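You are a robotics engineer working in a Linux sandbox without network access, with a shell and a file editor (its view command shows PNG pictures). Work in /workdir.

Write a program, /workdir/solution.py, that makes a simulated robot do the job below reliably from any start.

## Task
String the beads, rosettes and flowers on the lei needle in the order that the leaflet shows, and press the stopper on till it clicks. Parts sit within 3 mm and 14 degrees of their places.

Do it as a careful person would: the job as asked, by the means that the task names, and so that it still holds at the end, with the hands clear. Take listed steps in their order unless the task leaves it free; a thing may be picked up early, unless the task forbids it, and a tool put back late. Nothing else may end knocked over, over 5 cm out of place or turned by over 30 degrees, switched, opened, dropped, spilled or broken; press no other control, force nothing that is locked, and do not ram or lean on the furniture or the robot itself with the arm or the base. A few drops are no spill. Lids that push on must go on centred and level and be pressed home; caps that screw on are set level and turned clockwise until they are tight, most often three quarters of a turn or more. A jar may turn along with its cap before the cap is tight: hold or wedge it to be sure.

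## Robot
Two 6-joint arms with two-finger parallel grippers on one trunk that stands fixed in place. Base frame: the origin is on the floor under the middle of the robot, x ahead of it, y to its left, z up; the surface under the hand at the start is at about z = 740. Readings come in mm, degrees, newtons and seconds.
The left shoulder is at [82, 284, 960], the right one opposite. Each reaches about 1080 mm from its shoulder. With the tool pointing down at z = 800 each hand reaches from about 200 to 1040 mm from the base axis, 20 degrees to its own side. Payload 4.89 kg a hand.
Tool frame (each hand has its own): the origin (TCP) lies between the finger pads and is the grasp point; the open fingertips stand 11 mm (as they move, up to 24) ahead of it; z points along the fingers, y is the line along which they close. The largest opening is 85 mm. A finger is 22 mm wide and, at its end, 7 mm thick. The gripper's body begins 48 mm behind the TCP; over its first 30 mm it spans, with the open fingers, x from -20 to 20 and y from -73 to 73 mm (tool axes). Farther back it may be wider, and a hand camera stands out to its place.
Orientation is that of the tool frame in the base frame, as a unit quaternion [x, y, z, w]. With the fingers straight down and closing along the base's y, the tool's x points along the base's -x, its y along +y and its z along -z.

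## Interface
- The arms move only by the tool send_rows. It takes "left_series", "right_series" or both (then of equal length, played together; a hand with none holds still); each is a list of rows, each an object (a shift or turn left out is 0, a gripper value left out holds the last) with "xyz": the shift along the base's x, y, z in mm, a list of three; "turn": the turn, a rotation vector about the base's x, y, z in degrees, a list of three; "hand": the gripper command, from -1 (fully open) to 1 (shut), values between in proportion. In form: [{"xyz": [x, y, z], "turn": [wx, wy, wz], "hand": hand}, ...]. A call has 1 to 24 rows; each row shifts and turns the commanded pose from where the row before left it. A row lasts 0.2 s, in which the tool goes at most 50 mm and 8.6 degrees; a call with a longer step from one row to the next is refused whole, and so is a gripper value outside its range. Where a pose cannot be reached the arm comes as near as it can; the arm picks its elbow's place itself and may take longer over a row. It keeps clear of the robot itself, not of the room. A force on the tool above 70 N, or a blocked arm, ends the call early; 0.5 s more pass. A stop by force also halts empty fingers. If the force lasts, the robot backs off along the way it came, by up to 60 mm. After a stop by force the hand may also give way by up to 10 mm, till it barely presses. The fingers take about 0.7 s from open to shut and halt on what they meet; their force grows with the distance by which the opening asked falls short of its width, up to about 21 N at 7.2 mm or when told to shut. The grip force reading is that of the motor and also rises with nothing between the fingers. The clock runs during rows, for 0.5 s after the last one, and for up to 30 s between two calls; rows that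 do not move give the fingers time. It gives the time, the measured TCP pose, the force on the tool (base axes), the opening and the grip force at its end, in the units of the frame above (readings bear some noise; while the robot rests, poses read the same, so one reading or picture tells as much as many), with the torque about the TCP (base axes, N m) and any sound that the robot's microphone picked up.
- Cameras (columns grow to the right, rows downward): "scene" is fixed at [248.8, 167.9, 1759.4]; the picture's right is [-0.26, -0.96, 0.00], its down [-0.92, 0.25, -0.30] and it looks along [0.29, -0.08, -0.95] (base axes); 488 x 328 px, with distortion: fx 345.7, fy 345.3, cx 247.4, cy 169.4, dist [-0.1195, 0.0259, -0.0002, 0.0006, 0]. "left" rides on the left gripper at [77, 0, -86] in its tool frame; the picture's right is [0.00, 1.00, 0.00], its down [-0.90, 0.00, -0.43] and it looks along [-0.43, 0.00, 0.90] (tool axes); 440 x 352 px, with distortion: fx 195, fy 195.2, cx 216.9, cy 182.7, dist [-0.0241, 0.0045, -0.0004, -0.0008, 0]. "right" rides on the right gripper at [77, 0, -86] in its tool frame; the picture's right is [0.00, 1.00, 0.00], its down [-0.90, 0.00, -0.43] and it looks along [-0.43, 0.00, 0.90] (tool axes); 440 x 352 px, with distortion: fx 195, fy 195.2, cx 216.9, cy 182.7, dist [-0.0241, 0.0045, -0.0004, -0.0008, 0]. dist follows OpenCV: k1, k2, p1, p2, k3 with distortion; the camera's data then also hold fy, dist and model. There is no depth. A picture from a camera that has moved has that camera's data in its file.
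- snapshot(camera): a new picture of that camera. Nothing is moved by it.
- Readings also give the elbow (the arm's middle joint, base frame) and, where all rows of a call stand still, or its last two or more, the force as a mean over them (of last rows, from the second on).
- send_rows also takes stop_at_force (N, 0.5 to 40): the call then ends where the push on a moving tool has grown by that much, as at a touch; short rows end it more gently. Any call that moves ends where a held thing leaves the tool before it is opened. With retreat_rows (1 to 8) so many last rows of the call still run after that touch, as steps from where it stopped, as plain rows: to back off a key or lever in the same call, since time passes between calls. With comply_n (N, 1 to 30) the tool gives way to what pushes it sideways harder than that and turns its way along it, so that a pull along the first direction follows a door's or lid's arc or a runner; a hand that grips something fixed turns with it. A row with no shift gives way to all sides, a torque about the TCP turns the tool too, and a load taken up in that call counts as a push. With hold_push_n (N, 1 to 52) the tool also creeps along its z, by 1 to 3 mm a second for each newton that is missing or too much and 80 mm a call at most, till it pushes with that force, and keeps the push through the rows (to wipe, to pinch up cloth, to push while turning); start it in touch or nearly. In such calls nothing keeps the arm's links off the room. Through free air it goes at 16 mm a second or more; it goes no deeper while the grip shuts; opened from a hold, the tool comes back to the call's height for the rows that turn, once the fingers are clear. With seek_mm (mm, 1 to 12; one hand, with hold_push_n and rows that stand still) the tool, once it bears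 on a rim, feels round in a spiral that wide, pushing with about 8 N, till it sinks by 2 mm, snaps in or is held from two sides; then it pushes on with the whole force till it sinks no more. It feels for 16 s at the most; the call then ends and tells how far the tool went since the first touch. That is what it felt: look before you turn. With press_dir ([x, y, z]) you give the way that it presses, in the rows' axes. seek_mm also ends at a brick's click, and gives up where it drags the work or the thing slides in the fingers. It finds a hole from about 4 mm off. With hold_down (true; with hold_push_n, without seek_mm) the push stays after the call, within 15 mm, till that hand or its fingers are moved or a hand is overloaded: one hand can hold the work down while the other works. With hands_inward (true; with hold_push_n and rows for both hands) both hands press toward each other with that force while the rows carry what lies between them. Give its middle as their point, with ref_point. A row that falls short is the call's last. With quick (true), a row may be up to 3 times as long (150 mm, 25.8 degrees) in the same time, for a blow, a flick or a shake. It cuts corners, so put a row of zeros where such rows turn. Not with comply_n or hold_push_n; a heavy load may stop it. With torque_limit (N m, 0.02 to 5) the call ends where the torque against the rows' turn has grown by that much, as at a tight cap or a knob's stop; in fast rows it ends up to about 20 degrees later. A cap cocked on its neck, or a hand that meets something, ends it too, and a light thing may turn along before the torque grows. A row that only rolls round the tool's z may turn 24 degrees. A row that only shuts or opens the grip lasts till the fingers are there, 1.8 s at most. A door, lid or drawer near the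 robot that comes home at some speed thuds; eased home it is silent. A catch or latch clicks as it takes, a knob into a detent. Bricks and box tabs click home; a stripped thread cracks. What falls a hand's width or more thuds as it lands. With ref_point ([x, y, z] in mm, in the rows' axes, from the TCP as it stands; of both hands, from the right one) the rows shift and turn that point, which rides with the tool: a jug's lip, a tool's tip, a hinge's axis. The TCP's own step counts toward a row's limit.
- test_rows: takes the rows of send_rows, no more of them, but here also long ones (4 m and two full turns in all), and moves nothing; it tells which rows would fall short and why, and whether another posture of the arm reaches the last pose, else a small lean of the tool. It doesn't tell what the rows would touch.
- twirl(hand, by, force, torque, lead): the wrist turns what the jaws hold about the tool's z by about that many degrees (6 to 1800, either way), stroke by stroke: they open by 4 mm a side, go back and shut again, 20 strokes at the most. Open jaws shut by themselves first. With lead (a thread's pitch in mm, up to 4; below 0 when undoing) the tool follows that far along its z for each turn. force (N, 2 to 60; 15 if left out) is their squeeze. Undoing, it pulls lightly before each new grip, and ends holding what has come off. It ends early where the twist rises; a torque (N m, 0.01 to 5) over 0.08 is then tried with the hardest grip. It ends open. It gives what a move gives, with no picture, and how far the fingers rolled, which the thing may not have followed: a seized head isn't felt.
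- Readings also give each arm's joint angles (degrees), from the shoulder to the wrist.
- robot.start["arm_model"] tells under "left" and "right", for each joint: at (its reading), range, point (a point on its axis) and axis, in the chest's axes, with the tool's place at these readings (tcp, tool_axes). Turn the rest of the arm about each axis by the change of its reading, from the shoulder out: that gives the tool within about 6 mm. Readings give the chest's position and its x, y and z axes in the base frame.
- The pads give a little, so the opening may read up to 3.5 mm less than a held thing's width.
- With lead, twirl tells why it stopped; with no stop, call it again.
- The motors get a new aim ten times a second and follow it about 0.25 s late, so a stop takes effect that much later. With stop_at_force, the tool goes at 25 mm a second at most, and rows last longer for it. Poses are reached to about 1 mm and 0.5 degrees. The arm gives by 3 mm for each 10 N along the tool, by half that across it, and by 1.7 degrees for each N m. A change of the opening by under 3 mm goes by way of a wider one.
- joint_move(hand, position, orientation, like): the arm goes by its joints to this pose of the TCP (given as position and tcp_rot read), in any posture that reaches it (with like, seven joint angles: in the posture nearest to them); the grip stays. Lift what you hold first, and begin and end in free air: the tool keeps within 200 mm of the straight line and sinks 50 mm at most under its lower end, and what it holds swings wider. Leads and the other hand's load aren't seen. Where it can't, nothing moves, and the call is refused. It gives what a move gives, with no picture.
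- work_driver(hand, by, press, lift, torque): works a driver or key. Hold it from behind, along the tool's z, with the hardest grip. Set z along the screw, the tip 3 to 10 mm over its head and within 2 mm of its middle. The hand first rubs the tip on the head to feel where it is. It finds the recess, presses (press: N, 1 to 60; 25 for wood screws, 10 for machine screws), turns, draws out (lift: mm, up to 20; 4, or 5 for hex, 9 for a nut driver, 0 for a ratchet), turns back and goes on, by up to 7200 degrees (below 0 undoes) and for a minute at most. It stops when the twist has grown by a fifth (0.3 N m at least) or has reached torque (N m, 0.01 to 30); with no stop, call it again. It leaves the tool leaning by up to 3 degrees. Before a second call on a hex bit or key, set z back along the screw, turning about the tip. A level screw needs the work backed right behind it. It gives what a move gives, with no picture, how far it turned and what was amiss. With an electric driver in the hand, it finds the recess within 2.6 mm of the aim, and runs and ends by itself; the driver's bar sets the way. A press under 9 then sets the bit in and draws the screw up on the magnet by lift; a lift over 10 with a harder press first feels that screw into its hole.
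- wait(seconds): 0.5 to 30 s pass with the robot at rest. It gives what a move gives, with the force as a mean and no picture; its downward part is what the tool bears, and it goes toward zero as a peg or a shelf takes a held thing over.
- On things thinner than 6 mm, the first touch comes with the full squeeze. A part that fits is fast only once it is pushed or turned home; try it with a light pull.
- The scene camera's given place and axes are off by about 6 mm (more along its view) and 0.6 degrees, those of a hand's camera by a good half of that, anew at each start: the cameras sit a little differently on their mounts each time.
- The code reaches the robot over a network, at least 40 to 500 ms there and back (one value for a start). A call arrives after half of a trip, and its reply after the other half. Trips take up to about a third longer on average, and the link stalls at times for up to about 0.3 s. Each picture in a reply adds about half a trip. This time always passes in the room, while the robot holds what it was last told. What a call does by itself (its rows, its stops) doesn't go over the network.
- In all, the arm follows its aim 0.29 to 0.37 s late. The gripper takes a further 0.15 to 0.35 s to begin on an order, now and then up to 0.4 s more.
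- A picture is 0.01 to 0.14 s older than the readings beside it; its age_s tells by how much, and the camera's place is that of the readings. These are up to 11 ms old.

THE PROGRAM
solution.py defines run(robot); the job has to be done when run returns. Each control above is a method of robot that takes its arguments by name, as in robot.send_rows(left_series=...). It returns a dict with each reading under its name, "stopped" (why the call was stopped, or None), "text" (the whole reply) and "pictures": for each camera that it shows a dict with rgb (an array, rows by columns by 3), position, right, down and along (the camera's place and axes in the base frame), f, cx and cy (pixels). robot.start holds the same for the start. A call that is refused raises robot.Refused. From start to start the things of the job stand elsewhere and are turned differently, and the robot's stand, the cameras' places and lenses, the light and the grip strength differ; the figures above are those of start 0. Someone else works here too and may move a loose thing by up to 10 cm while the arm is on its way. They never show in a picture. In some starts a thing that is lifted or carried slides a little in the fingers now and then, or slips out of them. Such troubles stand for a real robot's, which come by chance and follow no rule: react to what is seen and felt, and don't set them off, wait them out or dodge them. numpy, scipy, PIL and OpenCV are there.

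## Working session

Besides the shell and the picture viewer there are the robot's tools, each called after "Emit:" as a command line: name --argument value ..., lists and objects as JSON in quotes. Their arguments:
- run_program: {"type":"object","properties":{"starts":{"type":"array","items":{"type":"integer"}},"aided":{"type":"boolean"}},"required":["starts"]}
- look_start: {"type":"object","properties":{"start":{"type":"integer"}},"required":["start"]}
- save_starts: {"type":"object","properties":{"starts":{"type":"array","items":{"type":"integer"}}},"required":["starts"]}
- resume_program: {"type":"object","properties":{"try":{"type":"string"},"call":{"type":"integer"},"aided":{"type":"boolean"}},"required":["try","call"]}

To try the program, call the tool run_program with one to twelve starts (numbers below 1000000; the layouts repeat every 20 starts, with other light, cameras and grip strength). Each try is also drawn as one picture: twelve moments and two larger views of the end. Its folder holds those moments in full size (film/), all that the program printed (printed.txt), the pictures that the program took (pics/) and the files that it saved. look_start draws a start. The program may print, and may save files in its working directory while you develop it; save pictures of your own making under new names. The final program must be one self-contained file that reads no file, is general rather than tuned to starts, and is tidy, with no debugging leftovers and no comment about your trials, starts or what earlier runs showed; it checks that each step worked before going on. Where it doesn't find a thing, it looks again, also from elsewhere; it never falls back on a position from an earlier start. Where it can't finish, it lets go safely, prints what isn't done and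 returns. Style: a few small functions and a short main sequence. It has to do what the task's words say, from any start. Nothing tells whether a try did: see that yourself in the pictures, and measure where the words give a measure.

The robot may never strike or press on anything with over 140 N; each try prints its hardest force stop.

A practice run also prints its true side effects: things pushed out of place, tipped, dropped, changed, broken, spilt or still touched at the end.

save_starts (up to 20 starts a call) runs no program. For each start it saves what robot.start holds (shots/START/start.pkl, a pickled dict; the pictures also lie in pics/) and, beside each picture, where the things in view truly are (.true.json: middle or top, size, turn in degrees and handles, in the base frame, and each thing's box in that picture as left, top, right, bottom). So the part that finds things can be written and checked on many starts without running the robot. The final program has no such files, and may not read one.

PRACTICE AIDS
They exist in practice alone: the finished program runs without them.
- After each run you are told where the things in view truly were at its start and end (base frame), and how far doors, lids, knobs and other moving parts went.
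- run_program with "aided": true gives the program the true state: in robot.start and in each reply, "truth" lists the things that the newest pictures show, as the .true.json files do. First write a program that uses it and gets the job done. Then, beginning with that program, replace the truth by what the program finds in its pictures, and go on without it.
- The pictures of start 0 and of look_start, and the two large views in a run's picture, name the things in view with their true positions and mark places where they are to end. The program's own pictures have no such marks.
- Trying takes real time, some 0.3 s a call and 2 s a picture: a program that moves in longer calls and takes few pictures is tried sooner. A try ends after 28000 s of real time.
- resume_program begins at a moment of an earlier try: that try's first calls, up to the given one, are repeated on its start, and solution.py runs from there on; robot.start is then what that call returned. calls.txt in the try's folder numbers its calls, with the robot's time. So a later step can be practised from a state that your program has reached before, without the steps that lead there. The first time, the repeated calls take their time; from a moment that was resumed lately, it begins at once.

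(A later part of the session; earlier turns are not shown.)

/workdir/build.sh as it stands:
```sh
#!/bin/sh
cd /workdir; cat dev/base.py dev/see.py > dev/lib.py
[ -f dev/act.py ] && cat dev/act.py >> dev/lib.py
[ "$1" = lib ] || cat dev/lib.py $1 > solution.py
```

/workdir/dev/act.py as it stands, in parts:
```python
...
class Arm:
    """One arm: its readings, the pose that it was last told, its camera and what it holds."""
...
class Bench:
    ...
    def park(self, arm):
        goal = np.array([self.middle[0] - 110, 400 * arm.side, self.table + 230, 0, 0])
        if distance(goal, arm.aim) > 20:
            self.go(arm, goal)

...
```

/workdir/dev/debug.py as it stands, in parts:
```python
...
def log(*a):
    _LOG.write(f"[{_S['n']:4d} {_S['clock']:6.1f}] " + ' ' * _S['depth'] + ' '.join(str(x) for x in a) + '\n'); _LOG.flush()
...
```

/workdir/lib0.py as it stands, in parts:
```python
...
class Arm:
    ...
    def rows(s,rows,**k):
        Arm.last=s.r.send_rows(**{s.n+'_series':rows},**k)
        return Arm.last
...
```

```bash
cd /workdir && cat dev/see.py; cat dev/debug.py; cat tmp/tail_drop.py; cat tmp/sum.py
```

```text
# ---------------------------------------------------------------- the things of the job

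def circle(radius, count=24):
    return radius * heading(np.arange(count) * 360.0 / count)


def rectangle(half_x, half_y):
    corners = np.array([(1, -1, 0), (1, 1, 0), (-1, 1, 0), (-1, -1, 0)]) * (half_x, half_y, 0)
    return np.concatenate([np.linspace(a, b, 12, endpoint=False) for a, b in zip(corners, np.roll(corners, -1, 0))])


def flower_outline():
    half = np.array([(6.2, 6.2, 0), (9, 8.1, 0), (12, 8.6, 0), (15, 7.7, 0), (18, 5.2, 0), (21.5, 0, 0)])
    petal = np.vstack([half * (1, -1, 1), half[-2:0:-1]])
    return np.vstack([about_z(angle).apply(petal) for angle in (0, 90, 180, 270)])


@cache
def loop_ends(outside):
    """Points so far outside the ends of a rosette's six blue loops."""
    end = heading(np.linspace(-60, 60, 5)) * (10.3 + outside, 4.1 + outside, 0)
    return np.vstack([about_z(angle + side).apply(end + (middle, 0, 0))
                      for angle, middle in ((-33, 15.7), (0, 17.7), (33, 15.7)) for side in (0, 180)])


@dataclass(frozen=True, eq=False)
class Kind:
    """What a thing looks like: a plate with an outline, or a round body with a profile."""
    name: str
    hue: tuple  # log(red / green) and log(blue / green), beside the grey boards
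    radius: float  # of the patch that has this hue
    height: float
    outline: np.ndarray = None
    profile: np.ndarray = None  # (radius, height) pairs
    width: float = 0.0  # in the grip
    pale: float = 0.0  # how much being brighter than its ground tells
    bore: bool = True
    narrow: int = 45  # a plate is narrowest across this yaw,
    period: int = 90  # and looks the same again after this turn

    @property
    def flat(self):
        return self.outline is not None

    @property
    def extent(self):
        return max(self.width * 0.68, self.radius)


BEAD = np.array([(np.sqrt(81 - z * z), z) for z in np.linspace(-7, 7, 15)])
GLASS = Kind("glass bead", (-0.42, -0.06), 8, 14, profile=BEAD, width=17.2)
PEARL = Kind("pearl bead", (0.05, -0.10), 8, 14, profile=BEAD, width=17.2, pale=0.3)
STOPPER = Kind("stopper", (0.20, -1.15), 8, 20, width=16.2, bore=False,
               profile=np.array([(8, -10), (8, 2.5), (7.1, 6.3), (5.1, 10)]))
ROSETTE = Kind("rosette", (0.07, 0.70), 7, 6, circle(7.4), width=41.2, narrow=0, period=180)
PURPLE = Kind("purple flower", (0.45, 0.49), 17, 5, flower_outline(), width=32.6)
BLUE = Kind("blue flower", (-0.32, 0.17), 17, 5, flower_outline(), width=32.6)
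PINK = Kind("pink flower", (0.52, 0.15), 17, 5, flower_outline(), width=32.6)
PEG = Kind("peg", (0.16, -0.28), 6, 6)
BRASS = Kind("collar", (0.15, -0.55), 7, 0)
DISC = Kind("needle stand", (-0.39, -0.09), 42, 10, circle(42, 72), pale=0.5, bore=False)
MAT = Kind("mat", (-0.48, -0.27), 60, 0, rectangle(125, 60), bore=False)
FELT = Kind("board", (0.0, 0.0), 120, 0, rectangle(122, 124), bore=False)
PAPER = Kind("leaflet", (-0.05, 0.05), 30, 0, rectangle(155, 210), bore=False)


@dataclass(eq=False)
class Thing:
    kind: Kind
    centre: np.ndarray
    turn: Rotation = field(default_factory=Rotation.identity)
    score: float = 0.0

    @property
    def axis(self):
        return self.turn.apply(UP)

    @property
    def yaw(self):
        x, y, _ = self.turn.apply((1, 0, 0))
        return np.degrees(np.arctan2(y, x))


def likeness(view, kind):
    """A picture that is the brighter, the more a pixel looks like this kind of thing."""
    if kind not in view.maps:
        hue = np.array(kind.hue)
        eased = np.eye(2) - np.outer(unit(hue), hue) / (0.25 + np.linalg.norm(hue))  # gloss and shade dull a hue
        unlike = np.linalg.norm((view.hue - view.cast - hue) @ eased, axis=2)
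        view.maps = {kind: np.float32(kind.pale * view.light - unlike)}
    return view.maps[kind]


def median_over(views, ground, picture_of):
    """The median of what the views show at these points; NaN where none shows them."""
    stack = np.array([picture_of(view) for view in views])
    stack[np.array([view.sample(view.unhidden, ground) < 0.99 for view in views])] = np.nan
    stack.sort(axis=0)
    middle = np.maximum(np.isfinite(stack).sum(0) - 1, 0) // 2
    return np.take_along_axis(stack, middle[None], 0)[0]


def standing_out(view, kind, ground):
    """How much a patch of this kind's hue and size stands out at each point of the ground grid."""
    step = ground[1, 0, 0] - ground[0, 0, 0]
    size, margin = kind.radius / step, 0.8 * min(kind.radius, 11) / step

    def on_ring(picture, radius):
        smooth = cv2.GaussianBlur(picture, (0, 0), 0.4 * margin)
        return np.array([np.roll(smooth, shift, (0, 1)) for shift in np.int32(np.round(circle(radius, 8)[:, :2]))])

    like, hue = view.sample(likeness(view, kind), ground), view.sample(view.hue, ground)
    lead = on_ring(like, size - margin).mean(0) - np.sort(on_ring(like, size + margin), 0)[-3:].mean(0)
    off = np.linalg.norm(on_ring(hue, size - margin).mean(0) - np.float32(view.cast + kind.hue), axis=2)
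    return lead * np.exp(-(off / (0.1 + 0.3 * np.linalg.norm(kind.hue))) ** 2)


def spots(views, kind, middle):
    """Places round the middle of the table where a thing of this kind seems to lie, best first."""
    grounds = [grid(middle + height * UP, 300, 520, 2) for height in ((9, 21) if kind.flat else (12,))]
    scores = np.nan_to_num([median_over(views, ground, lambda view: standing_out(view, kind, ground))
                            for ground in grounds])
    best_near = cv2.dilate(scores.max(0), np.ones((int(1.5 * kind.radius) | 1,) * 2))
    found = [Thing(kind, grounds[level][i, j].copy(), score=scores[level, i, j])
             for level, i, j in np.argwhere((scores >= best_near) & (scores > 0.01))]
    return sorted(found, key=lambda thing: -thing.score)


def silhouette(kind, centres, turns, eye):
    """Points, outward normals and weights along the edge seen from the eye, for many poses."""
    axes, centres = turns[:, None, :, 2], centres[:, None]
    if kind.flat:
        side = np.roll(kind.outline, -1, 0) - kind.outline
        points = centres + (kind.outline + side / 2) @ turns.transpose(0, 2, 1)
        normals = unit(np.cross(side, UP)) @ turns.transpose(0, 2, 1)
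        near = np.sign(np.sum(normals * (eye - points), 2, keepdims=True))
        return points - near * axes * kind.height / 2, normals, np.linalg.norm(side, axis=1)[None]
    sight = unit(centres.mean((0, 1)) - eye)
    across = unit(np.cross(sight, (0, 1, 0.01)))
    ways = circle(1.0, 20)[:, :2] @ np.array([across, np.cross(sight, across)])
    along = np.sum(ways * axes, 2, keepdims=True)
    radius, height = kind.profile.T
    outermost = np.argmax(radius * np.sqrt(np.maximum(1 - along ** 2, 0)) + height * along, 2)[..., None]
    corners = centres + radius[outermost] * unit(ways - along * axes) + height[outermost] * axes
    side = np.roll(corners, -1, 1) - corners
    normals = np.tile(unit(ways + np.roll(ways, -1, 0)), (2, 1))
    weights = np.tile(np.linalg.norm(np.cross(side, sight), axis=2), 2)
    return np.concatenate([corners + 0.25 * side, corners + 0.75 * side], 1), normals, weights


def contrast(view, picture, inner, outer, soft):
    step = view.sample(picture, inner) - view.sample(picture, outer)
    return step / (np.abs(step) + soft)


def agreement(view, kind, centres, turns, reach):
    """How well each pose explains the view: by its edge, its dark bore and a rosette's blue loops."""
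    points, normals, weights = silhouette(kind, centres, turns, view.eye)
    edge = contrast(view, likeness(view, kind), points - reach * normals, points + reach * normals, 0.08)
    score = np.sum(edge * weights, 1) / np.sum(weights, 1)
    place = lambda local: centres[:, None] + local @ turns.transpose(0, 2, 1)
    if kind.bore:
        facing = np.sum(turns[:, :, 2] * unit(view.eye - centres), 1)
        mouth = np.sign(facing)[:, None, None] * turns[:, None, :, 2] * (kind.height / 2 - 0.5)
        dark = contrast(view, view.light, place(circle(4.0, 10)) + mouth, place(circle(1.3, 10)) + mouth, 0.25)
        score += 0.6 * np.clip(2 * np.abs(facing) - 0.4, 0, 1) * (dark.mean(1) - 0.15)
    if kind is ROSETTE:
        score += 1.5 * contrast(view, view.hue[..., 1], place(loop_ends(0)), place(loop_ends(2.5)), 0.15).mean(1)
    return score


def fit(views, guess, shift, turn, finest=0.7):
    """The pose that best explains the views, sought within about this shift and turn of the guess."""
    centres, turns = guess.centre[None], Rotation.concatenate([guess.turn])
    for scale in 0.72 ** np.arange(15):
        parents = RANDOM.integers(len(centres), size=500 if scale > 0.5 else 200)
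        noise = RANDOM.normal(size=(2, len(parents), 3)) * scale * 0.6
        centres = centres[parents] + noise[0] * shift
        turns = Rotation.from_rotvec(noise[1] * turn, degrees=True) * turns[parents]
        reach = np.clip(0.7 * scale * np.max(shift), finest, 0.5 * guess.kind.radius)
        scores = np.array([agreement(view, guess.kind, centres, turns.as_matrix(), reach) for view in views])
        best = np.argsort(-scores.sum(0))[:len(parents) // 10]
        centres, turns = centres[best], turns[best]
    return Thing(guess.kind, centres[0], turns[0], scores[:, best[0]])


def is_still_there(view, thing, within):
    again = fit([view], thing, (within, within, 0), (0, 0, 0))
    return again.score[0] > 0.25 and view.apart(again.centre, thing.centre) < within


# ================================================================ practice only
import pickle, time, traceback, functools, builtins, sys
np.set_printoptions(precision=2, suppress=True, linewidth=200)
_LOG = open('log.txt', 'w'); _S = {'n': 0, 'clock': 0, 'pic': 0, 'truth': None, 'depth': 0, 'in': None, 'fits': []}; _PICS = []; _EV = []
def log(*a):
    _LOG.write(f"[{_S['n']:4d} {_S['clock']:6.1f}] " + ' ' * _S['depth'] + ' '.join(str(x) for x in a) + '\n'); _LOG.flush()
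def print(*a): log('PRINT', *a); builtins.print(f"[{_S['n']}]", *a)
def _show(x):
    if isinstance(x, Thing): return f"<{x.kind.name} {x.centre} ax{x.axis} yaw{x.yaw:.0f} s{np.round(x.score, 2)}>"
    if isinstance(x, Kind): return x.name
    if isinstance(x, Arm): return x.name
    if isinstance(x, (Bench, View)) or callable(x): return ''
    if isinstance(x, (list, tuple)): return '[' + ','.join(_show(y) for y in x) + ']' if not (x and isinstance(x[0], View)) else 'pics' + str([v.picture.get('id') for v in x])
    return str(x)
def _true(t):
    word = {'purple': 'flower', 'blue': 'flower', 'pink': 'flower', 'needle': 'stand'}.get(t.kind.name.split()[0], t.kind.name.split()[0])
    c = [u for u in (_S['truth'] or []) if word in u['name'] and ('board' in u['name']) == (word == 'board')]
    if not c: return ''
    u = min(c, key=lambda u: np.linalg.norm(np.array(u['centre']) - t.centre))
    return f"TRUE err{t.centre - u['centre']} yaw{u.get('yaw')} tilt{u.get('tilt')}"
class _Robot:
    def __init__(s, r): s.r = r; s.start = r.start; s.Refused = r.Refused
    def snapshot(s, camera):
        r = s.r.snapshot(camera=camera); _S['n'] += 1; p = r['pictures'][camera]; p['id'] = len(_PICS); p['call'] = _S['n']; _PICS.append(p)
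        if 'truth' in r: _S['truth'] = p['truth'] = r['truth']
        return r
    def __getattr__(s, name):
        def call(**k):
            r = getattr(s.r, name)(**k); _S['n'] += 1; _S['clock'] = r.get('clock', _S['clock'])
            hands = [h for h in ('left', 'right') if h + '_series' in k]
            o = {a: b for a, b in k.items() if 'series' not in a}
            if len(hands) == 1:
                h = hands[0]
                log('   >', h[0], len(k[h + '_series']), o or '', np.array(r[h + '_position']), 'F', np.array(r[h + '_contact_force']), 'w', r[h + '_grip_width'], r[h + '_grip_force'],
                    'STOP ' + str(r['stopped'])[:60] if r['stopped'] else '', *[l[:150] for l in r['text'].split('\n') if 'heard' in l or 'reach' in l])
            elif r['stopped'] or 'reach' in r['text']: log('   > both', r['stopped'], *[l[:150] for l in r['text'].split('\n') if 'reach' in l])
            return r
        return call
def _wrap(f, name):
    @functools.wraps(f)
    def g(*a, **k):
        quiet = name in ('fit', 'needle_line', 'choose_grip', 'calibrate')
        if not quiet: log(name, *[_show(x) for x in a])
        _S['depth'] += 1; was = _S['in']
        if not quiet: _S['in'] = name
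        try: r = f(*a, **k)
        finally: _S['depth'] -= 1; _S['in'] = was
        if name == 'fit': _S['fits'] = (_S['fits'] if np.ndim(a[1].score) or tilt(a[1].kind, a[1].axis) > 1 else []) + [(_show(a[0]), r.score.mean())]
        if name == 'fit' and _S['in'] != 'inspect': log('fit', _show(a[0]), _show(r), 'd', r.centre - a[1].centre, _true(r))
        elif name == 'fit': pass
        elif name == 'inspect': log('=inspect', _S['fits'][-1][0], _show(r), _true(r), 'gain', round(max(f[1] for f in _S['fits'][1:]) - _S['fits'][0][1], 3))
        elif name in ('pick',): log('=held', _show([x for x in a if isinstance(x, Arm)][0].held))
        elif name == 'find_loose': log('=stock', a[0].table, *[_show(t) for t in a[0].loose if t.kind is not PEG], sum(t.kind is PEG for t in a[0].loose))
        elif r is not None and not isinstance(r, Arm): log('=' + name, _show(r))
        if name == 'calibrate': _EV.append(r)
        return r
    return g
for _n in 'fit needle_line calibrate inspect choose_grip pick set_down fetch approach_needle held_as_seen set_on_needle thread lies_on_top straighten press_home clear_hands'.split():
    if _n in globals(): globals()[_n] = _wrap(globals()[_n], _n)
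Bench.find_loose = _wrap(Bench.find_loose, 'find_loose')
_init = Bench.__init__
def _binit(s, r): _init(s, r); _S['bench'] = s
Bench.__init__ = _binit
_run = run
def run(robot):
    t = time.process_time()
    try: _run(_Robot(robot))
    except Exception: log(traceback.format_exc()); builtins.print(traceback.format_exc()[-900:])
    b = _S['bench']; log('cpu', time.process_time() - t, 'rss', __import__('resource').getrusage(0).ru_maxrss // 1024)
    pickle.dump({'pics': _PICS, 'mount': {a.name: a.mount for a in b.arms}, 'cast': {a.name: a.cast for a in b.arms}}, open('pics.pkl', 'wb'))

# drop injection: each listed part is let go once somewhere on its way to the needle
_send = Arm.send; _dropped = set(); _rng = None
def _dsend(s, rows, **options):
    global _rng
    b = _S['bench']; _rng = _rng or np.random.default_rng(int(s.robot.start['left_position'][0] * 10))
    i = len(b.strung)
    if s.held and not options and len(rows) > 5 and _S['in'] == 'approach_needle' and i not in _dropped and (s.held.kind.flat or _rng.random() < 0.4):
        _dropped.add(i); k = int(_rng.integers(1, min(len(rows), 22))); rows = [dict(r) for r in rows[:k + 2]]
        rows[max(k - 2, 0)]['hand'] = 1 - 2 * (s.width + 20) / 85; held, s.held = s.held, None
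        _send(s, rows); _send(s, [{'hand': 1.0}, {}]); s.aim, s.held = s.pose, held
        log('INJECT drop', held.kind.name, s.position); return _send(s, [{}])
    if s.held and _S['in'] == 'approach_needle': _dropped.add(i)
    return _send(s, rows, **options)
Arm.send = _dsend
STRAND_ALL = STRAND
import pickle,re,numpy as np,sys,os
def wrap(a,p): return (a+p/2)%p-p/2
for run in sys.argv[1:]:
    P=pickle.load(open(f'{run}/pics.pkl','rb'))['pics']; L=open(f'{run}/log.txt').read(); out=[]
    for blk in L.split('] thread  ')[1:]:
        want=float(blk.split()[1]); body=blk.split('lies_on_top')[0]
        m=re.findall(r'fit pics\[(\d+)\] <needle stand',body)
        name=re.search(r'lies_on_top +\w+ (\w+)',blk)
        if not m or not name: out.append('??'); continue
        name=name.group(1); pokes=len(re.findall(r"> [lr] (?:1\d|2\d) \{'stop_at_force': 3.5",body)); s=f"{name[:2]}{'' if pokes==1 else f'[{pokes}]'}"
        F=re.findall(r"\{'stop_at_force': 6\}.*?F \[(.*?)\](.*)",body)
        if F:
            f=np.array(F[0][0].split(),float); h=np.hypot(f[0],f[1])
            if h>2 or 'STOP' in F[0][1]: s+=f" F{h:.1f}{'S' if 'STOP' in F[0][1] else ''}"
        if name in('rosette','purple','blue','pink') and 'truth' in P[0]:
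            per=180 if name=='rosette' else 90; key='rosette' if per==180 else 'flower'
            def top(i):
                T=[t for t in P[i]['truth'] if key in t['name'] and 'board' not in t['name'] and t['centre'][2]>780]
                return max(T,key=lambda t:t['centre'][2]) if T else None
            a,b=top(int(m[-1])),top(int(m[-1])+pokes)
            if a and b: s+=f" {wrap(a['yaw']-want,per):+.0f}>{wrap(b['yaw']-want,per):+.0f}"
        out.append(s)
    print(run[-7:],'|'.join(out),'snap' if 'snap' in L else 'NOSNAP',L.count('thud'),L.strip().split('\n')[-1][-22:])
```

```bash
cd /workdir && cp dev/act.py tmp/act_v5.py && python - <<'E'
import re
p='dev/act.py'; s=open(p).read()
s=s.replace("goal = np.array([self.middle[0] - 110, 400 * arm.side, self.table + 230, 0, 0])","goal = np.array([self.middle[0] - 110, 400 * arm.side, self.table + 230, -45 * arm.side, 0])")
open(p,'w').write(s)
E
cat > tmp/tail_twist.py <<'E'

# recovery test: some parts are let go on the way to the needle, some flats are threaded turned
_send = Arm.send; _dropped = set(); _rng = None
def _dsend(s, rows, **options):
    global _rng
    b = _S['bench']; _rng = _rng or np.random.default_rng(int(s.robot.start['left_position'][0] * 10) + 1)
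    i = len(b.strung)
    if s.held and not options and len(rows) > 5 and _S['in'] == 'approach_needle' and i not in _dropped and _rng.random() < (0.45 if s.held.kind.flat else 0.15):
        _dropped.add(i); k = int(_rng.integers(1, min(len(rows), 22))); rows = [dict(r) for r in rows[:k + 2]]
        rows[max(k - 2, 0)]['hand'] = 1 - 2 * (s.width + 20) / 85; held, s.held = s.held, None
        _send(s, rows); _send(s, [{'hand': 1.0}, {}]); s.aim, s.held = s.pose, held
        log('INJECT drop', held.kind.name, s.position); return _send(s, [{}])
    if s.held and _S['in'] == 'approach_needle': _dropped.add(i)
    return _send(s, rows, **options)
Arm.send = _dsend
_thread = thread
def thread(bench, arm, yaw):
    if arm.held.kind.flat and _rng.random() < 0.5:
        off = _rng.choice([-1, 1]) * _rng.uniform(13, 24); log('INJECT twist', round(off)); yaw += off
    return _thread(bench, arm, yaw)
E
./build.sh "dev/debug.py tmp/tail_twist.py" && python -c "import solution" && rm -f log.txt
```

```text
(no output)
```

Emit:
run_program --starts '[30,37,38,35]' --aided true

```text
start 30: the program ran to its end; ended at 1044 s after 600 calls; force stops 0; side effects: none; picture: runs/019_start30/film.png
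truly, at the start (base frame, mm): glass bead middle [469.0, 135.0, 747.0], turned 92.0 degrees; ribbon rosette middle [670.0, 148.0, 762.0], turned -73.0 degrees; lei flower middle [570.0, -310.0, 761.0], turned -56.0 degrees; pearl bead middle [636.0, -116.0, 757.0], turned 121.0 degrees; ribbon rosette middle [670.0, 240.0, 762.0], turned -22.0 degrees; lei flower middle [670.0, -225.0, 761.0], turned -5.0 degrees; glass bead middle [653.0, 309.0, 747.0], turned -71.0 degrees; ribbon rosette middle [570.0, 149.0, 762.0], turned 29.0 degrees; lei flower middle [570.0, -225.0, 761.0], turned 46.0 degrees; pearl bead middle [482.0, -4.0, 747.0], turned 44.0 degrees; ribbon rosette middle [570.0, 241.0, 762.0], turned 80.0 degrees; lei flower middle [670.0, -310.0, 761.0], turned 97.0 degrees; glass bead middle [518.0, 308.0, 747.0], turned 54.0 degrees; needle stopper middle [477.0, -345.0, 750.0], turned -144.0 degrees; lei needle stand middle [610.0, -40.0, 820.0], turned -90.0 degrees; strand cutting mat middle [620.0, -40.0, 741.0], turned -90.0 degrees
truly, at the end (base frame, mm): ribbon rosette middle [610.0, -40.0, 860.0], turned 45.0 degrees; lei flower middle [611.0, -40.0, 791.0], turned -94.0 degrees; ribbon rosette middle [610.0, -40.0, 835.0], turned -1.0 degrees; lei flower middle [611.0, -40.0, 816.0], turned 45.0 degrees; ribbon rosette middle [611.0, -40.0, 810.0], turned -49.0 degrees; lei flower middle [610.0, -40.0, 841.0], turned 89.0 degrees; ribbon rosette middle [610.0, -40.0, 786.0], turned -94.0 degrees; lei flower middle [610.0, -40.0, 865.0], turned 132.0 degrees; glass bead middle [610.0, -41.0, 875.0], turned 138.0 degrees; needle stopper middle [610.0, -40.0, 895.0], turned -138.0 degrees; strand petal board middle [620.0, -243.0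, 751.0], turned -90.0 degrees; strand rosette board middle [620.0, 163.0, 751.0], turned -90.0 degrees; lei needle stand middle [610.0, -40.0, 820.0], turned -90.0 degrees; strand cutting mat middle [620.0, -40.0, 741.0], turned -90.0 degrees
[42] Trying again: the glass bead has moved.
[170] Trying again: the purple flower lay 14 degrees off its place.
[220] Trying again: the rosette has slipped out of the fingers.
[289] Trying again: the blue flower has slipped out of the fingers.

start 37: the program ran to its end; ended at 1608 s after 909 calls; force stops 0; side effects: none; picture: runs/019_start37/film.png
truly, at the start (base frame, mm): glass bead middle [422.0, 244.0, 747.0], turned 119.0 degrees; ribbon rosette middle [620.0, 198.0, 762.0], turned -73.0 degrees; lei flower middle [520.0, -261.0, 761.0], turned -56.0 degrees; pearl bead middle [690.0, -303.0, 757.0], turned -85.0 degrees; ribbon rosette middle [620.0, 290.0, 762.0], turned -22.0 degrees; lei flower middle [620.0, -176.0, 761.0], turned -5.0 degrees; glass bead middle [565.0, 372.0, 747.0], turned 88.0 degrees; ribbon rosette middle [520.0, 199.0, 762.0], turned 29.0 degrees; lei flower middle [520.0, -176.0, 761.0], turned 46.0 degrees; pearl bead middle [659.0, -31.0, 750.0], turned -86.0 degrees; ribbon rosette middle [520.0, 291.0, 762.0], turned 80.0 degrees; lei flower middle [620.0, -261.0, 761.0], turned 97.0 degrees; glass bead middle [664.0, 27.0, 750.0], turned -1.0 degrees; needle stopper middle [670.0, -214.0, 760.0], turned 58.0 degrees; strand petal board middle [570.0, -193.0, 751.0], turned -90.0 degrees; strand leaflet middle [849.0, -91.0, 873.0], turned -94.0 degrees
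truly, at the end (base frame, mm): ribbon rosette middle [561.0, 12.0, 860.0], turned 45.0 degrees; lei flower middle [560.0, 12.0, 791.0], turned -180.0 degrees; ribbon rosette middle [561.0, 12.0, 835.0], turned 1.0 degrees; lei flower middle [561.0, 12.0, 816.0], turned -41.0 degrees; ribbon rosette middle [561.0, 13.0, 786.0], turned -91.0 degrees; lei flower middle [561.0, 12.0, 841.0], turned 91.0 degrees; ribbon rosette middle [561.0, 12.0, 810.0], turned -47.0 degrees; lei flower middle [561.0, 13.0, 865.0], turned 134.0 degrees; glass bead middle [561.0, 12.0, 875.0], turned 23.0 degrees; needle stopper middle [561.0, 12.0, 895.0], turned 63.0 degrees; strand rosette board middle [570.0, 213.0, 751.0], turned -90.0 degrees; strand petal board middle [570.0, -193.0, 751.0], turned -90.0 degrees
[49] Trying again: the glass bead has slipped out of the fingers.
[143] Trying again: the rosette lay 21 degrees off its place.
[154] Trying again: the rosette lay 22 degrees off its place.
[178] Trying again: the purple flower has slipped out of the fingers.
[240] Trying again: the purple flower lay 15 degrees off its place.
[292] Trying again: the rosette has slipped out of the fingers.
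[384] Trying again: the rosette lay 22 degrees off its place.
[430] Trying again: the blue flower lay 18 degrees off its place.
[533] Trying again: the rosette has slipped out of the fingers.
[616] Trying again: the rosette lay 21 degrees off its place.
[669] Trying again: the pearl bead has slipped out of the fingers.
[796] Trying again: the rosette lay 20 degrees off its place.
[843] Trying again: the purple flower lay 14 degrees off its place.

start 38: the program ran to its end; ended at 1227 s after 723 calls; force stops 0; side effects: none; picture: runs/019_start38/film.png
truly, at the start (base frame, mm): glass bead middle [647.0, 27.0, 748.0], turned -68.0 degrees; ribbon rosette middle [770.0, 149.0, 762.0], turned -73.0 degrees; lei flower middle [670.0, -311.0, 761.0], turned -56.0 degrees; pearl bead middle [839.0, -328.0, 757.0], turned -127.0 degrees; ribbon rosette middle [770.0, 241.0, 762.0], turned -22.0 degrees; lei flower middle [770.0, -226.0, 761.0], turned -5.0 degrees; glass bead middle [837.0, 112.0, 757.0], turned -173.0 degrees; ribbon rosette middle [670.0, 149.0, 762.0], turned 29.0 degrees; lei flower middle [670.0, -226.0, 761.0], turned 46.0 degrees; pearl bead middle [567.0, -226.0, 747.0], turned 133.0 degrees; ribbon rosette middle [670.0, 241.0, 762.0], turned 80.0 degrees; lei flower middle [770.0, -311.0, 761.0], turned 97.0 degrees; glass bead middle [786.0, -55.0, 750.0], turned 36.0 degrees; needle stopper middle [601.0, -320.0, 760.0], turned 162.0 degrees; strand petal board middle [720.0, -243.0, 751.0], turned -90.0 degrees; strand rosette board middle [720.0, 163.0, 751.0], turned -90.0 degrees
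truly, at the end (base frame, mm): glass bead middle [710.0, -39.0, 825.0], turned 17.0 degrees; ribbon rosette middle [710.0, -39.0, 835.0], turned 180.0 degrees; lei flower middle [710.0, -40.0, 791.0], turned -3.0 degrees; pearl bead middle [710.0, -40.0, 801.0], turned -114.0 degrees; ribbon rosette middle [710.0, -39.0, 860.0], turned 45.0 degrees; lei flower middle [710.0, -40.0, 816.0], turned -48.0 degrees; glass bead middle [837.0, 112.0, 757.0], turned -173.0 degrees; ribbon rosette middle [710.0, -40.0, 786.0], turned -93.0 degrees; lei flower middle [710.0, -39.0, 841.0], turned 2.0 degrees; pearl bead middle [711.0, -40.0, 850.0], turned 138.0 degrees; ribbon rosette middle [710.0, -39.0, 811.0], turned -48.0 degrees; lei flower middle [752.0, -175.0, 766.0], turned 163.0 degrees; glass bead middle [710.0, -40.0, 776.0], turned 27.0 degrees; needle stopper middle [601.0, -320.0, 760.0], turned 162.0 degrees; strand petal board middle [720.0, -243.0, 751.0], turned -90.0 degrees; strand rosette board middle [720.0, 163.0, 751.0], turned -90.0 degrees
[107] Trying again: the rosette lay 17 degrees off its place.
[213] Trying again: the rosette lay 17 degrees off its place.
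[297] Trying again: the rosette has slipped out of the fingers.
[380] Trying again: the rosette lay 20 degrees off its place.
[421] Trying again: the pink flower lay 19 degrees off its place.
[520] Trying again: the rosette lay 18 degrees off its place.
[540] Trying again: the purple flower has slipped out of the fingers.
[568] Trying again: the purple flower has moved.
[593] Trying again: the purple flower is not where it was.
[618] Trying again: the purple flower is not where it was.
[643] Trying again: the purple flower is not where it was.
[668] Trying again: the purple flower is not where it was.
[697] Trying again: the purple flower has moved.
[722] Not done: the purple flower is not where it was; 11 of 14 parts are on the needle.

start 35: the program ran to its end; ended at 1567 s after 897 calls; force stops 0; side effects: none; picture: runs/019_start35/film.png
truly, at the start (base frame, mm): glass bead middle [673.0, 334.0, 747.0], turned 60.0 degrees; ribbon rosette middle [770.0, 148.0, 762.0], turned -73.0 degrees; lei flower middle [670.0, -310.0, 761.0], turned -56.0 degrees; pearl bead middle [614.0, 11.0, 750.0], turned -176.0 degrees; ribbon rosette middle [770.0, 240.0, 762.0], turned -22.0 degrees; lei flower middle [770.0, -225.0, 761.0], turned -5.0 degrees; glass bead middle [598.0, 147.0, 757.0], turned 28.0 degrees; ribbon rosette middle [670.0, 148.0, 762.0], turned 29.0 degrees; lei flower middle [670.0, -225.0, 761.0], turned 46.0 degrees; pearl bead middle [636.0, -167.0, 757.0], turned -61.0 degrees; ribbon rosette middle [670.0, 241.0, 762.0], turned 80.0 degrees; lei flower middle [770.0, -310.0, 761.0], turned 97.0 degrees; glass bead middle [567.0, -50.0, 747.0], turned 25.0 degrees; needle stopper middle [567.0, -117.0, 750.0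], turned 147.0 degrees; strand petal board middle [720.0, -243.0, 751.0], turned -90.0 degrees; lei needle stand middle [710.0, -40.0, 820.0], turned -90.0 degrees
truly, at the end (base frame, mm): glass bead middle [697.0, -48.0, 875.0], turned -151.0 degrees; ribbon rosette middle [697.0, -47.0, 860.0], turned 45.0 degrees; lei flower middle [697.0, -47.0, 816.0], turned -42.0 degrees; ribbon rosette middle [697.0, -47.0, 835.0], turned 0.0 degrees; lei flower middle [698.0, -47.0, 841.0], turned -90.0 degrees; pearl bead middle [698.0, -47.0, 850.0], turned -65.0 degrees; lei flower middle [698.0, -48.0, 865.0], turned 136.0 degrees; needle stopper middle [698.0, -47.0, 895.0], turned 153.0 degrees; strand petal board middle [720.0, -243.0, 751.0], turned -90.0 degrees; strand rosette board middle [720.0, 163.0, 751.0], turned -90.0 degrees; lei needle stand middle [698.0, -47.0, 820.0], turned -91.0 degrees
[53] Trying again: the glass bead has slipped out of the fingers.
[123] Trying again: the rosette has slipped out of the fingers.
[168] Trying again: the rosette has slipped out of the fingers.
[293] Trying again: the purple flower lay 16 degrees off its place.
[345] Trying again: the rosette has slipped out of the fingers.
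[464] Trying again: the blue flower lay 13 degrees off its place.
[542] Trying again: the rosette lay 23 degrees off its place.
[566] Trying again: the pink flower has slipped out of the fingers.
[657] Trying again: the pink flower lay 21 degrees off its place.
[711] Trying again: the rosette has slipped out of the fingers.
```

```bash
cd /workdir && grep -n -E "PRINT|=inspect|inspect |=stock|INJECT|pick |=choose" runs/019_start38/log.txt | awk -F'[][]' '$2+0>=535' | cut -c1-330 | head -60; echo; grep -E "needle stand" runs/019_start35/log.txt | grep -E "fit" | sed -E 's/.*\[ *([0-9]+) +([0-9.]+)\] +fit (pics\[[0-9, ]*\]) <needle stand (\[[^]]*\]).*/\1 \4/' | awk '{k=sprintf("%.0f %.0f",substr($2,2),$3); if(k!=p) print; p=k}' | head -30
```

```text
645:[ 538  934.5]    INJECT drop purple flower [ 737.5 -109.5  926.7]
648:[ 540  937.2] PRINT Trying again: the purple flower has slipped out of the fingers.
657:[ 556  951.1] =stock 740.05 <purple flower [ 758.47 -176.8   761.05] ax[0. 0. 1.] yaw0 s0.04> <glass bead [838.47 115.2  752.05] ax[0. 0. 1.] yaw0 s0.09> <stopper [ 600.47 -318.8   752.05] ax[0. 0. 1.] yaw0 s0.14> 14
663:[ 559  965.2]  inspect  right <purple flower [ 758.47 -176.8   761.05] ax[0. 0. 1.] yaw0 s0.04>
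667:[ 565  974.5]  =inspect pics[166, 167, 168] <purple flower [ 751.09 -175.34  776.8 ] ax[0. 0. 1.] yaw50 s[0.34 0.28 0.22]> TRUE err[-0.91 -0.34 10.8 ] yaw163.0 tilt90 gain 0.023
668:[ 565  974.5]  pick  right <purple flower [ 751.09 -175.34  776.8 ] ax[0. 0. 1.] yaw50 s[0.34 0.28 0.22]>
669:[ 565  974.5]   =choose_grip [[ 751.09 -175.34  795.21    5.08    0.  ],32.6]
673:[ 568  978.5] PRINT Trying again: the purple flower has moved.
682:[ 584  992.7] =stock 740.05 <purple flower [ 756.47 -174.8   761.05] ax[0. 0. 1.] yaw0 s0.05> <glass bead [838.47 115.2  752.05] ax[0. 0. 1.] yaw0 s0.09> <stopper [ 600.47 -320.8   752.05] ax[0. 0. 1.] yaw0 s0.15> 14
688:[ 587 1007.4]  inspect  right <purple flower [ 756.47 -174.8   761.05] ax[0. 0. 1.] yaw0 s0.05>
692:[ 593 1016.7] PRINT Trying again: the purple flower is not where it was.
701:[ 609 1033.6] =stock 740.05 <purple flower [ 756.47 -174.8   761.05] ax[0. 0. 1.] yaw0 s0.03> <glass bead [840.47 113.2  752.05] ax[0. 0. 1.] yaw0 s0.09> <stopper [ 602.47 -320.8   752.05] ax[0. 0. 1.] yaw0 s0.15> 13
707:[ 612 1048.0]  inspect  right <purple flower [ 756.47 -174.8   761.05] ax[0. 0. 1.] yaw0 s0.03>
711:[ 618 1057.2] PRINT Trying again: the purple flower is not where it was.
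720:[ 634 1073.7] =stock 740.05 <purple flower [ 756.47 -174.8   761.05] ax[0. 0. 1.] yaw0 s0.05> <glass bead [838.47 111.2  752.05] ax[0. 0. 1.] yaw0 s0.1> <stopper [ 600.47 -320.8   752.05] ax[0. 0. 1.] yaw0 s0.14> 14
726:[ 637 1087.2]  inspect  right <purple flower [ 756.47 -174.8   761.05] ax[0. 0. 1.] yaw0 s0.05>
730:[ 643 1096.6] PRINT Trying again: the purple flower is not where it was.
739:[ 659 1113.4] =stock 740.05 <purple flower [ 756.47 -174.8   761.05] ax[0. 0. 1.] yaw0 s0.04> <glass bead [840.47 115.2  752.05] ax[0. 0. 1.] yaw0 s0.08> <stopper [ 600.47 -320.8   752.05] ax[0. 0. 1.] yaw0 s0.15> 14
745:[ 662 1127.5]  inspect  right <purple flower [ 756.47 -174.8   761.05] ax[0. 0. 1.] yaw0 s0.04>
749:[ 668 1136.7] PRINT Trying again: the purple flower is not where it was.
758:[ 684 1153.7] =stock 740.05 <purple flower [ 746.47 -172.8   761.05] ax[0. 0. 1.] yaw0 s0.03> <glass bead [838.47 113.2  752.05] ax[0. 0. 1.] yaw0 s0.1> <stopper [ 602.47 -320.8   752.05] ax[0. 0. 1.] yaw0 s0.15> 13
764:[ 687 1167.9]  inspect  right <purple flower [ 746.47 -172.8   761.05] ax[0. 0. 1.] yaw0 s0.03>
768:[ 693 1177.2]  =inspect pics[237, 238, 239] <purple flower [ 752.97 -175.43  760.17] ax[0. 0. 1.] yaw77 s[0.29 0.35 0.34]> TRUE err[ 0.97 -0.43 -5.83] yaw163.0 tilt90 gain 0.023
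769:[ 693 1177.2]  pick  right <purple flower [ 752.97 -175.43  760.17] ax[0. 0. 1.] yaw77 s[0.29 0.35 0.34]>
770:[ 693 1177.2]   =choose_grip [[ 752.97 -175.43  778.58   31.6     0.  ],32.6]
775:[ 697 1183.0] PRINT Trying again: the purple flower has moved.
784:[ 713 1197.2] =stock 740.05 <purple flower [ 754.47 -172.8   761.05] ax[0. 0. 1.] yaw0 s0.03> <glass bead [838.47 115.2  752.05] ax[0. 0. 1.] yaw0 s0.09> <stopper [ 598.47 -320.8   752.05] ax[0. 0. 1.] yaw0 s0.15> 14
790:[ 716 1212.0]  inspect  right <purple flower [ 754.47 -172.8   761.05] ax[0. 0. 1.] yaw0 s0.03>
794:[ 722 1221.3] PRINT Not done: the purple flower is not where it was; 11 of 14 parts are on the needle.

33 [709.4  -39.39 751.15]
69 [709.2  -39.51 751.15]
139 [709.48 -39.39 751.15]
184 [698.06 -46.56 751.15]
234 [697.47 -47.16 751.15]
271 [697.72 -46.96 751.15]
361 [697.35 -46.69 751.15]
411 [696.93 -47.6  751.15]
445 [699.62 -48.36 751.15]
485 [697.8  -47.78 751.15]
582 [697.38 -47.06 751.15]
633 [696.51 -48.11 751.15]
680 [696.49 -47.73 751.15]
682 [696.7  -47.56 751.15]
727 [697.13 -47.32 751.15]
771 [696.41 -47.4  751.15]
773 [697.02 -47.46 751.15]
801 [696.39 -46.93 751.15]
803 [696.18 -47.65 751.15]
861 [696.56 -47.37 751.15]
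886 [696.27 -47.4  751.15]
```

```bash
cd /workdir && awk -F'[][]' '$2+0>=139 && $2+0<=186' runs/019_start35/log.txt | cut -c1-250 | head -70
```

```text
[ 139  223.1] fit pics[49, 51, 53, 55, 57, 50, 52, 54, 56, 58] <needle stand [709.48 -39.39 751.15] ax[0. 0. 1.] yaw0 s[0.57 0.55 0.24 0.29 0.34 0.55 0.59 0.3  0.33 0.34]> d [1.48 1.5  0.  ] 
[ 139  223.1] fit pics[49, 51, 53, 55, 57, 50, 52, 54, 56, 58] <leaflet [977.86  12.92 874.15] ax[-0.87 -0.01  0.5 ] yaw0 s[0.18 0.19 0.14 0.06 0.15 0.15 0.2  0.16 0.01 0.06]> d [42.86 58.81  0.  ] 
[ 139  223.1] fit pics[49, 51, 53, 55, 57, 50, 52, 54, 56, 58] <mat [719.25 -39.41 743.15] ax[0. 0. 1.] yaw-0 s[0.48 0.7  0.47 0.39 0.52 0.5  0.66 0.46 0.43 0.45]> d [36.25  6.48  0.  ] 
[ 139  223.1] fit pics[49, 51, 53, 55, 57, 50, 52, 54, 56, 58] <board [719.42 163.57 750.15] ax[0. 0. 1.] yaw-0 s[ 0.47  0.69  0.7   0.64  0.6   0.3   0.5  -0.15  0.03  0.39]> d [36.42  6.46  0.  ] TRUE err[-0.58  0.57 -0.85] yaw-90.0 tilt0
[ 139  223.1] fit pics[49, 51, 53, 55, 57, 50, 52, 54, 56, 58] <board [ 718.98 -242.34  750.15] ax[0. 0. 1.] yaw0 s[ 0.3   0.46 -0.13  0.01  0.3   0.45  0.7   0.7   0.61  0.6 ]> d [35.98  6.55  0.  ] TRUE err[-1.02  0.66 -0.85] yaw-90.0 tilt0
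[ 139  223.1] find_loose  pics[49, 51, 53, 55, 57, 50, 52, 54, 56, 58]
[ 139  223.1] =stock 740.15 <rosette [755.   -45.89 761.15] ax[0. 0. 1.] yaw0 s0.12> <rosette [671.   150.11 761.15] ax[0. 0. 1.] yaw0 s0.07> <rosette [673.   240.11 761.15] ax[0. 0. 1.] yaw0 s0.07> <rosette [773.   152.11 761.15] ax[0. 0. 1.] yaw0 s
[ 140  239.0]    > l 7  [573.9 397.2 966.8] F [-0.7  0.1 -0.5] w 85.2 0.0 
[ 140  239.0] lies_on_top  right rosette
[ 141  241.2]     > r 7  [707.4 -39.2 941.2] F [ 0.4 -0.8  0.1] w 85.4 0.0 
[ 142  241.2] =lies_on_top False
[ 142  241.2] fetch  rosette
[ 142  241.2]  inspect  right <rosette [755.   -45.89 761.15] ax[0. 0. 1.] yaw0 s0.12>
[ 143  245.3]      > r 12  [ 827.6 -118.9  805.3] F [ 0.3 -0.2  0.5] w 85.4 0.1 
[ 145  249.5]      > r 15  [828.5  27.8 803.9] F [-0.2  0.3  0.4] w 85.4 0.1 
[ 147  253.6]      > r 14  [ 740.6 -130.7  832. ] F [-0.8  0.  -0.6] w 85.4 0.1 
[ 149  261.2]      > r 21  [ 827.6 -121.4  804.6] F [ 0.3 -0.6 -0.3] w 85.4 0.1 
[ 151  266.3]      > r 19  [766.1  47.  820.3] F [-0.6  0.5 -0.7] w 85.4 0.1 
[ 153  271.6]      > r 20  [ 811.9 -118.6  821.6] F [-0.4  1.1  0.1] w 85.4 0.1 
[ 154  271.6]  =inspect pics[60, 61, 62, 63, 64, 65] <rosette [754.47 -45.48 757.89] ax[ 0.46 -0.1   0.88] yaw-89 s[2.12 1.88 1.12 1.66 0.34 1.29]> TRUE err[-0.53 -0.48  0.89] yaw-89.0 tilt34 gain 0.446
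[ 154  271.6]  pick  right <rosette [754.47 -45.48 757.89] ax[ 0.46 -0.1   0.88] yaw-89 s[2.12 1.88 1.12 1.66 0.34 1.29]>
[ 154  271.6]   =choose_grip [[763.65 -50.78 770.52 -30.   -40.  ],56.03200000000001]
[ 155  283.5]      > r 24  [762.3 -69.5 834. ] F [-0.5  0.6 -0.1] w 68.2 0.1 
[ 156  284.8]      > r 2  [777.2 -62.5 796.1] F [-0.6 -0.3  0.7] w 68.2 0.0 
[ 157  286.2]      > r 3  [769.3 -56.8 782.5] F [ 0.2 -0.1 -0.8] w 68.2 0.0 
[ 158  287.5]      > r 2  [772.  -54.6 780.5] F [1.2 0.5 0.9] w 68.2 0.2 
[ 159  288.7]      > r 2  [772.  -54.6 780.5] F [-1.1  0.3  0.2] w 68.2 0.1 
[ 160  290.0]      > r 2  [772.  -54.6 781.7] F [ 0.5 -0.3 -0.2] w 68.2 0.0 
[ 161  291.2]      > r 2  [771.5 -55.5 780.6] F [-0.2  0.7  0.9] w 68.2 0.1 
[ 162  291.2]   fit pics[66] <rosette [754.56 -45.19 757.89] ax[ 0.46 -0.1   0.88] yaw-89 s[2.11]> d [0.09 0.3  0.  ] TRUE err[-0.44 -0.19  0.89] yaw-89.0 tilt34
[ 163  293.7]      > r 6 {'stop_at_force': 4} [763.7 -51.  769.5] F [-0.2  0.   0.2] w 68.2 0.0 
[ 164  294.9]      > r 2  [764.1 -50.1 770.6] F [-0.3  0.7  0.5] w 68.2 0.1 
[ 165  297.2]      > r 2  [766.2 -53.  780.7] F [-2.3 -5.5 20.9] w 25.5 34.1 
[ 166  299.8]      > r 4  [766.4 -51.  790. ] F [ 5.6  0.8 10.2] w 15.5 36.8 
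[ 167  302.1]      > r 4  [780.4 -63.1 804.7] F [ 0.6 -0.3  1. ] w 5.6 17.8 
[ 168  303.9]      > r 2  [780.4 -63.1 804.7] F [-0.6  1.   0.2] w 29.8 0.0 
[ 168  303.9] PRINT Trying again: the rosette has slipped out of the fingers.
[ 168  303.9] clear_hands 
[ 169  307.4]     > r 12  [ 570.2 -401.9  967.7] F [0.6 0.6 0.6] w 29.8 0.0 
[ 184  319.2] fit pics[67, 69, 71, 73, 75, 68, 70, 72, 74, 76] <needle stand [698.06 -46.56 751.15] ax[0. 0. 1.] yaw0 s[0.58 0.57 0.31 0.3  0.23 0.56 0.59 0.41 0.44 0.31]> d [ 0.06 -0.67  0.  ] 
[ 184  319.2] fit pics[67, 69, 71, 73, 75, 68, 70, 72, 74, 76] <leaflet [977.68  14.48 874.15] ax[-0.87 -0.01  0.5 ] yaw0 s[0.16 0.18 0.13 0.03 0.14 0.12 0.16 0.13 0.03 0.03]> d [42.68 60.37  0.  ] 
[ 184  319.2] fit pics[67, 69, 71, 73, 75, 68, 70, 72, 74, 76] <mat [718.64 -39.23 743.15] ax[0. 0. 1.] yaw0 s[0.66 0.68 0.47 0.43 0.54 0.63 0.64 0.53 0.48 0.41]> d [35.64  6.66  0.  ] 
[ 184  319.2] fit pics[67, 69, 71, 73, 75, 68, 70, 72, 74, 76] <board [719.89 162.99 750.15] ax[0. 0. 1.] yaw0 s[ 0.65  0.67  0.64  0.59  0.62  0.47  0.48  0.21 -0.    0.32]> d [36.89  5.88  0.  ] TRUE err[-0.11 -0.01 -0.85] yaw-90.0 tilt0
[ 184  319.2] fit pics[67, 69, 71, 73, 75, 68, 70, 72, 74, 76] <board [ 720.08 -243.01  750.15] ax[0. 0. 1.] yaw-0 s[ 0.5   0.5  -0.24  0.01  0.3   0.64  0.66  0.65  0.54  0.59]> d [37.08  5.88  0.  ] TRUE err[ 0.08 -0.01 -0.85] yaw-90.0 tilt0
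[ 184  319.2] find_loose  pics[67, 69, 71, 73, 75, 68, 70, 72, 74, 76]
[ 184  319.2] =stock 740.15 <rosette [769.   -55.89 761.15] ax[0. 0. 1.] yaw0 s0.08> <rosette [673.   240.11 761.15] ax[0. 0. 1.] yaw0 s0.07> <rosette [671.   148.11 761.15] ax[0. 0. 1.] yaw0 s0.06> <rosette [773.   152.11 761.15] ax[0. 0. 1.] yaw0 s
[ 185  336.4]    > l 7  [572.6 402.5 970.3] F [-0.3 -0.6 -0.2] w 85.2 0.0 
[ 185  336.4] lies_on_top  right rosette
[ 186  338.7]     > r 7  [699.5 -48.6 940.3] F [0.6 0.7 0.3] w 84.9 0.1 
```

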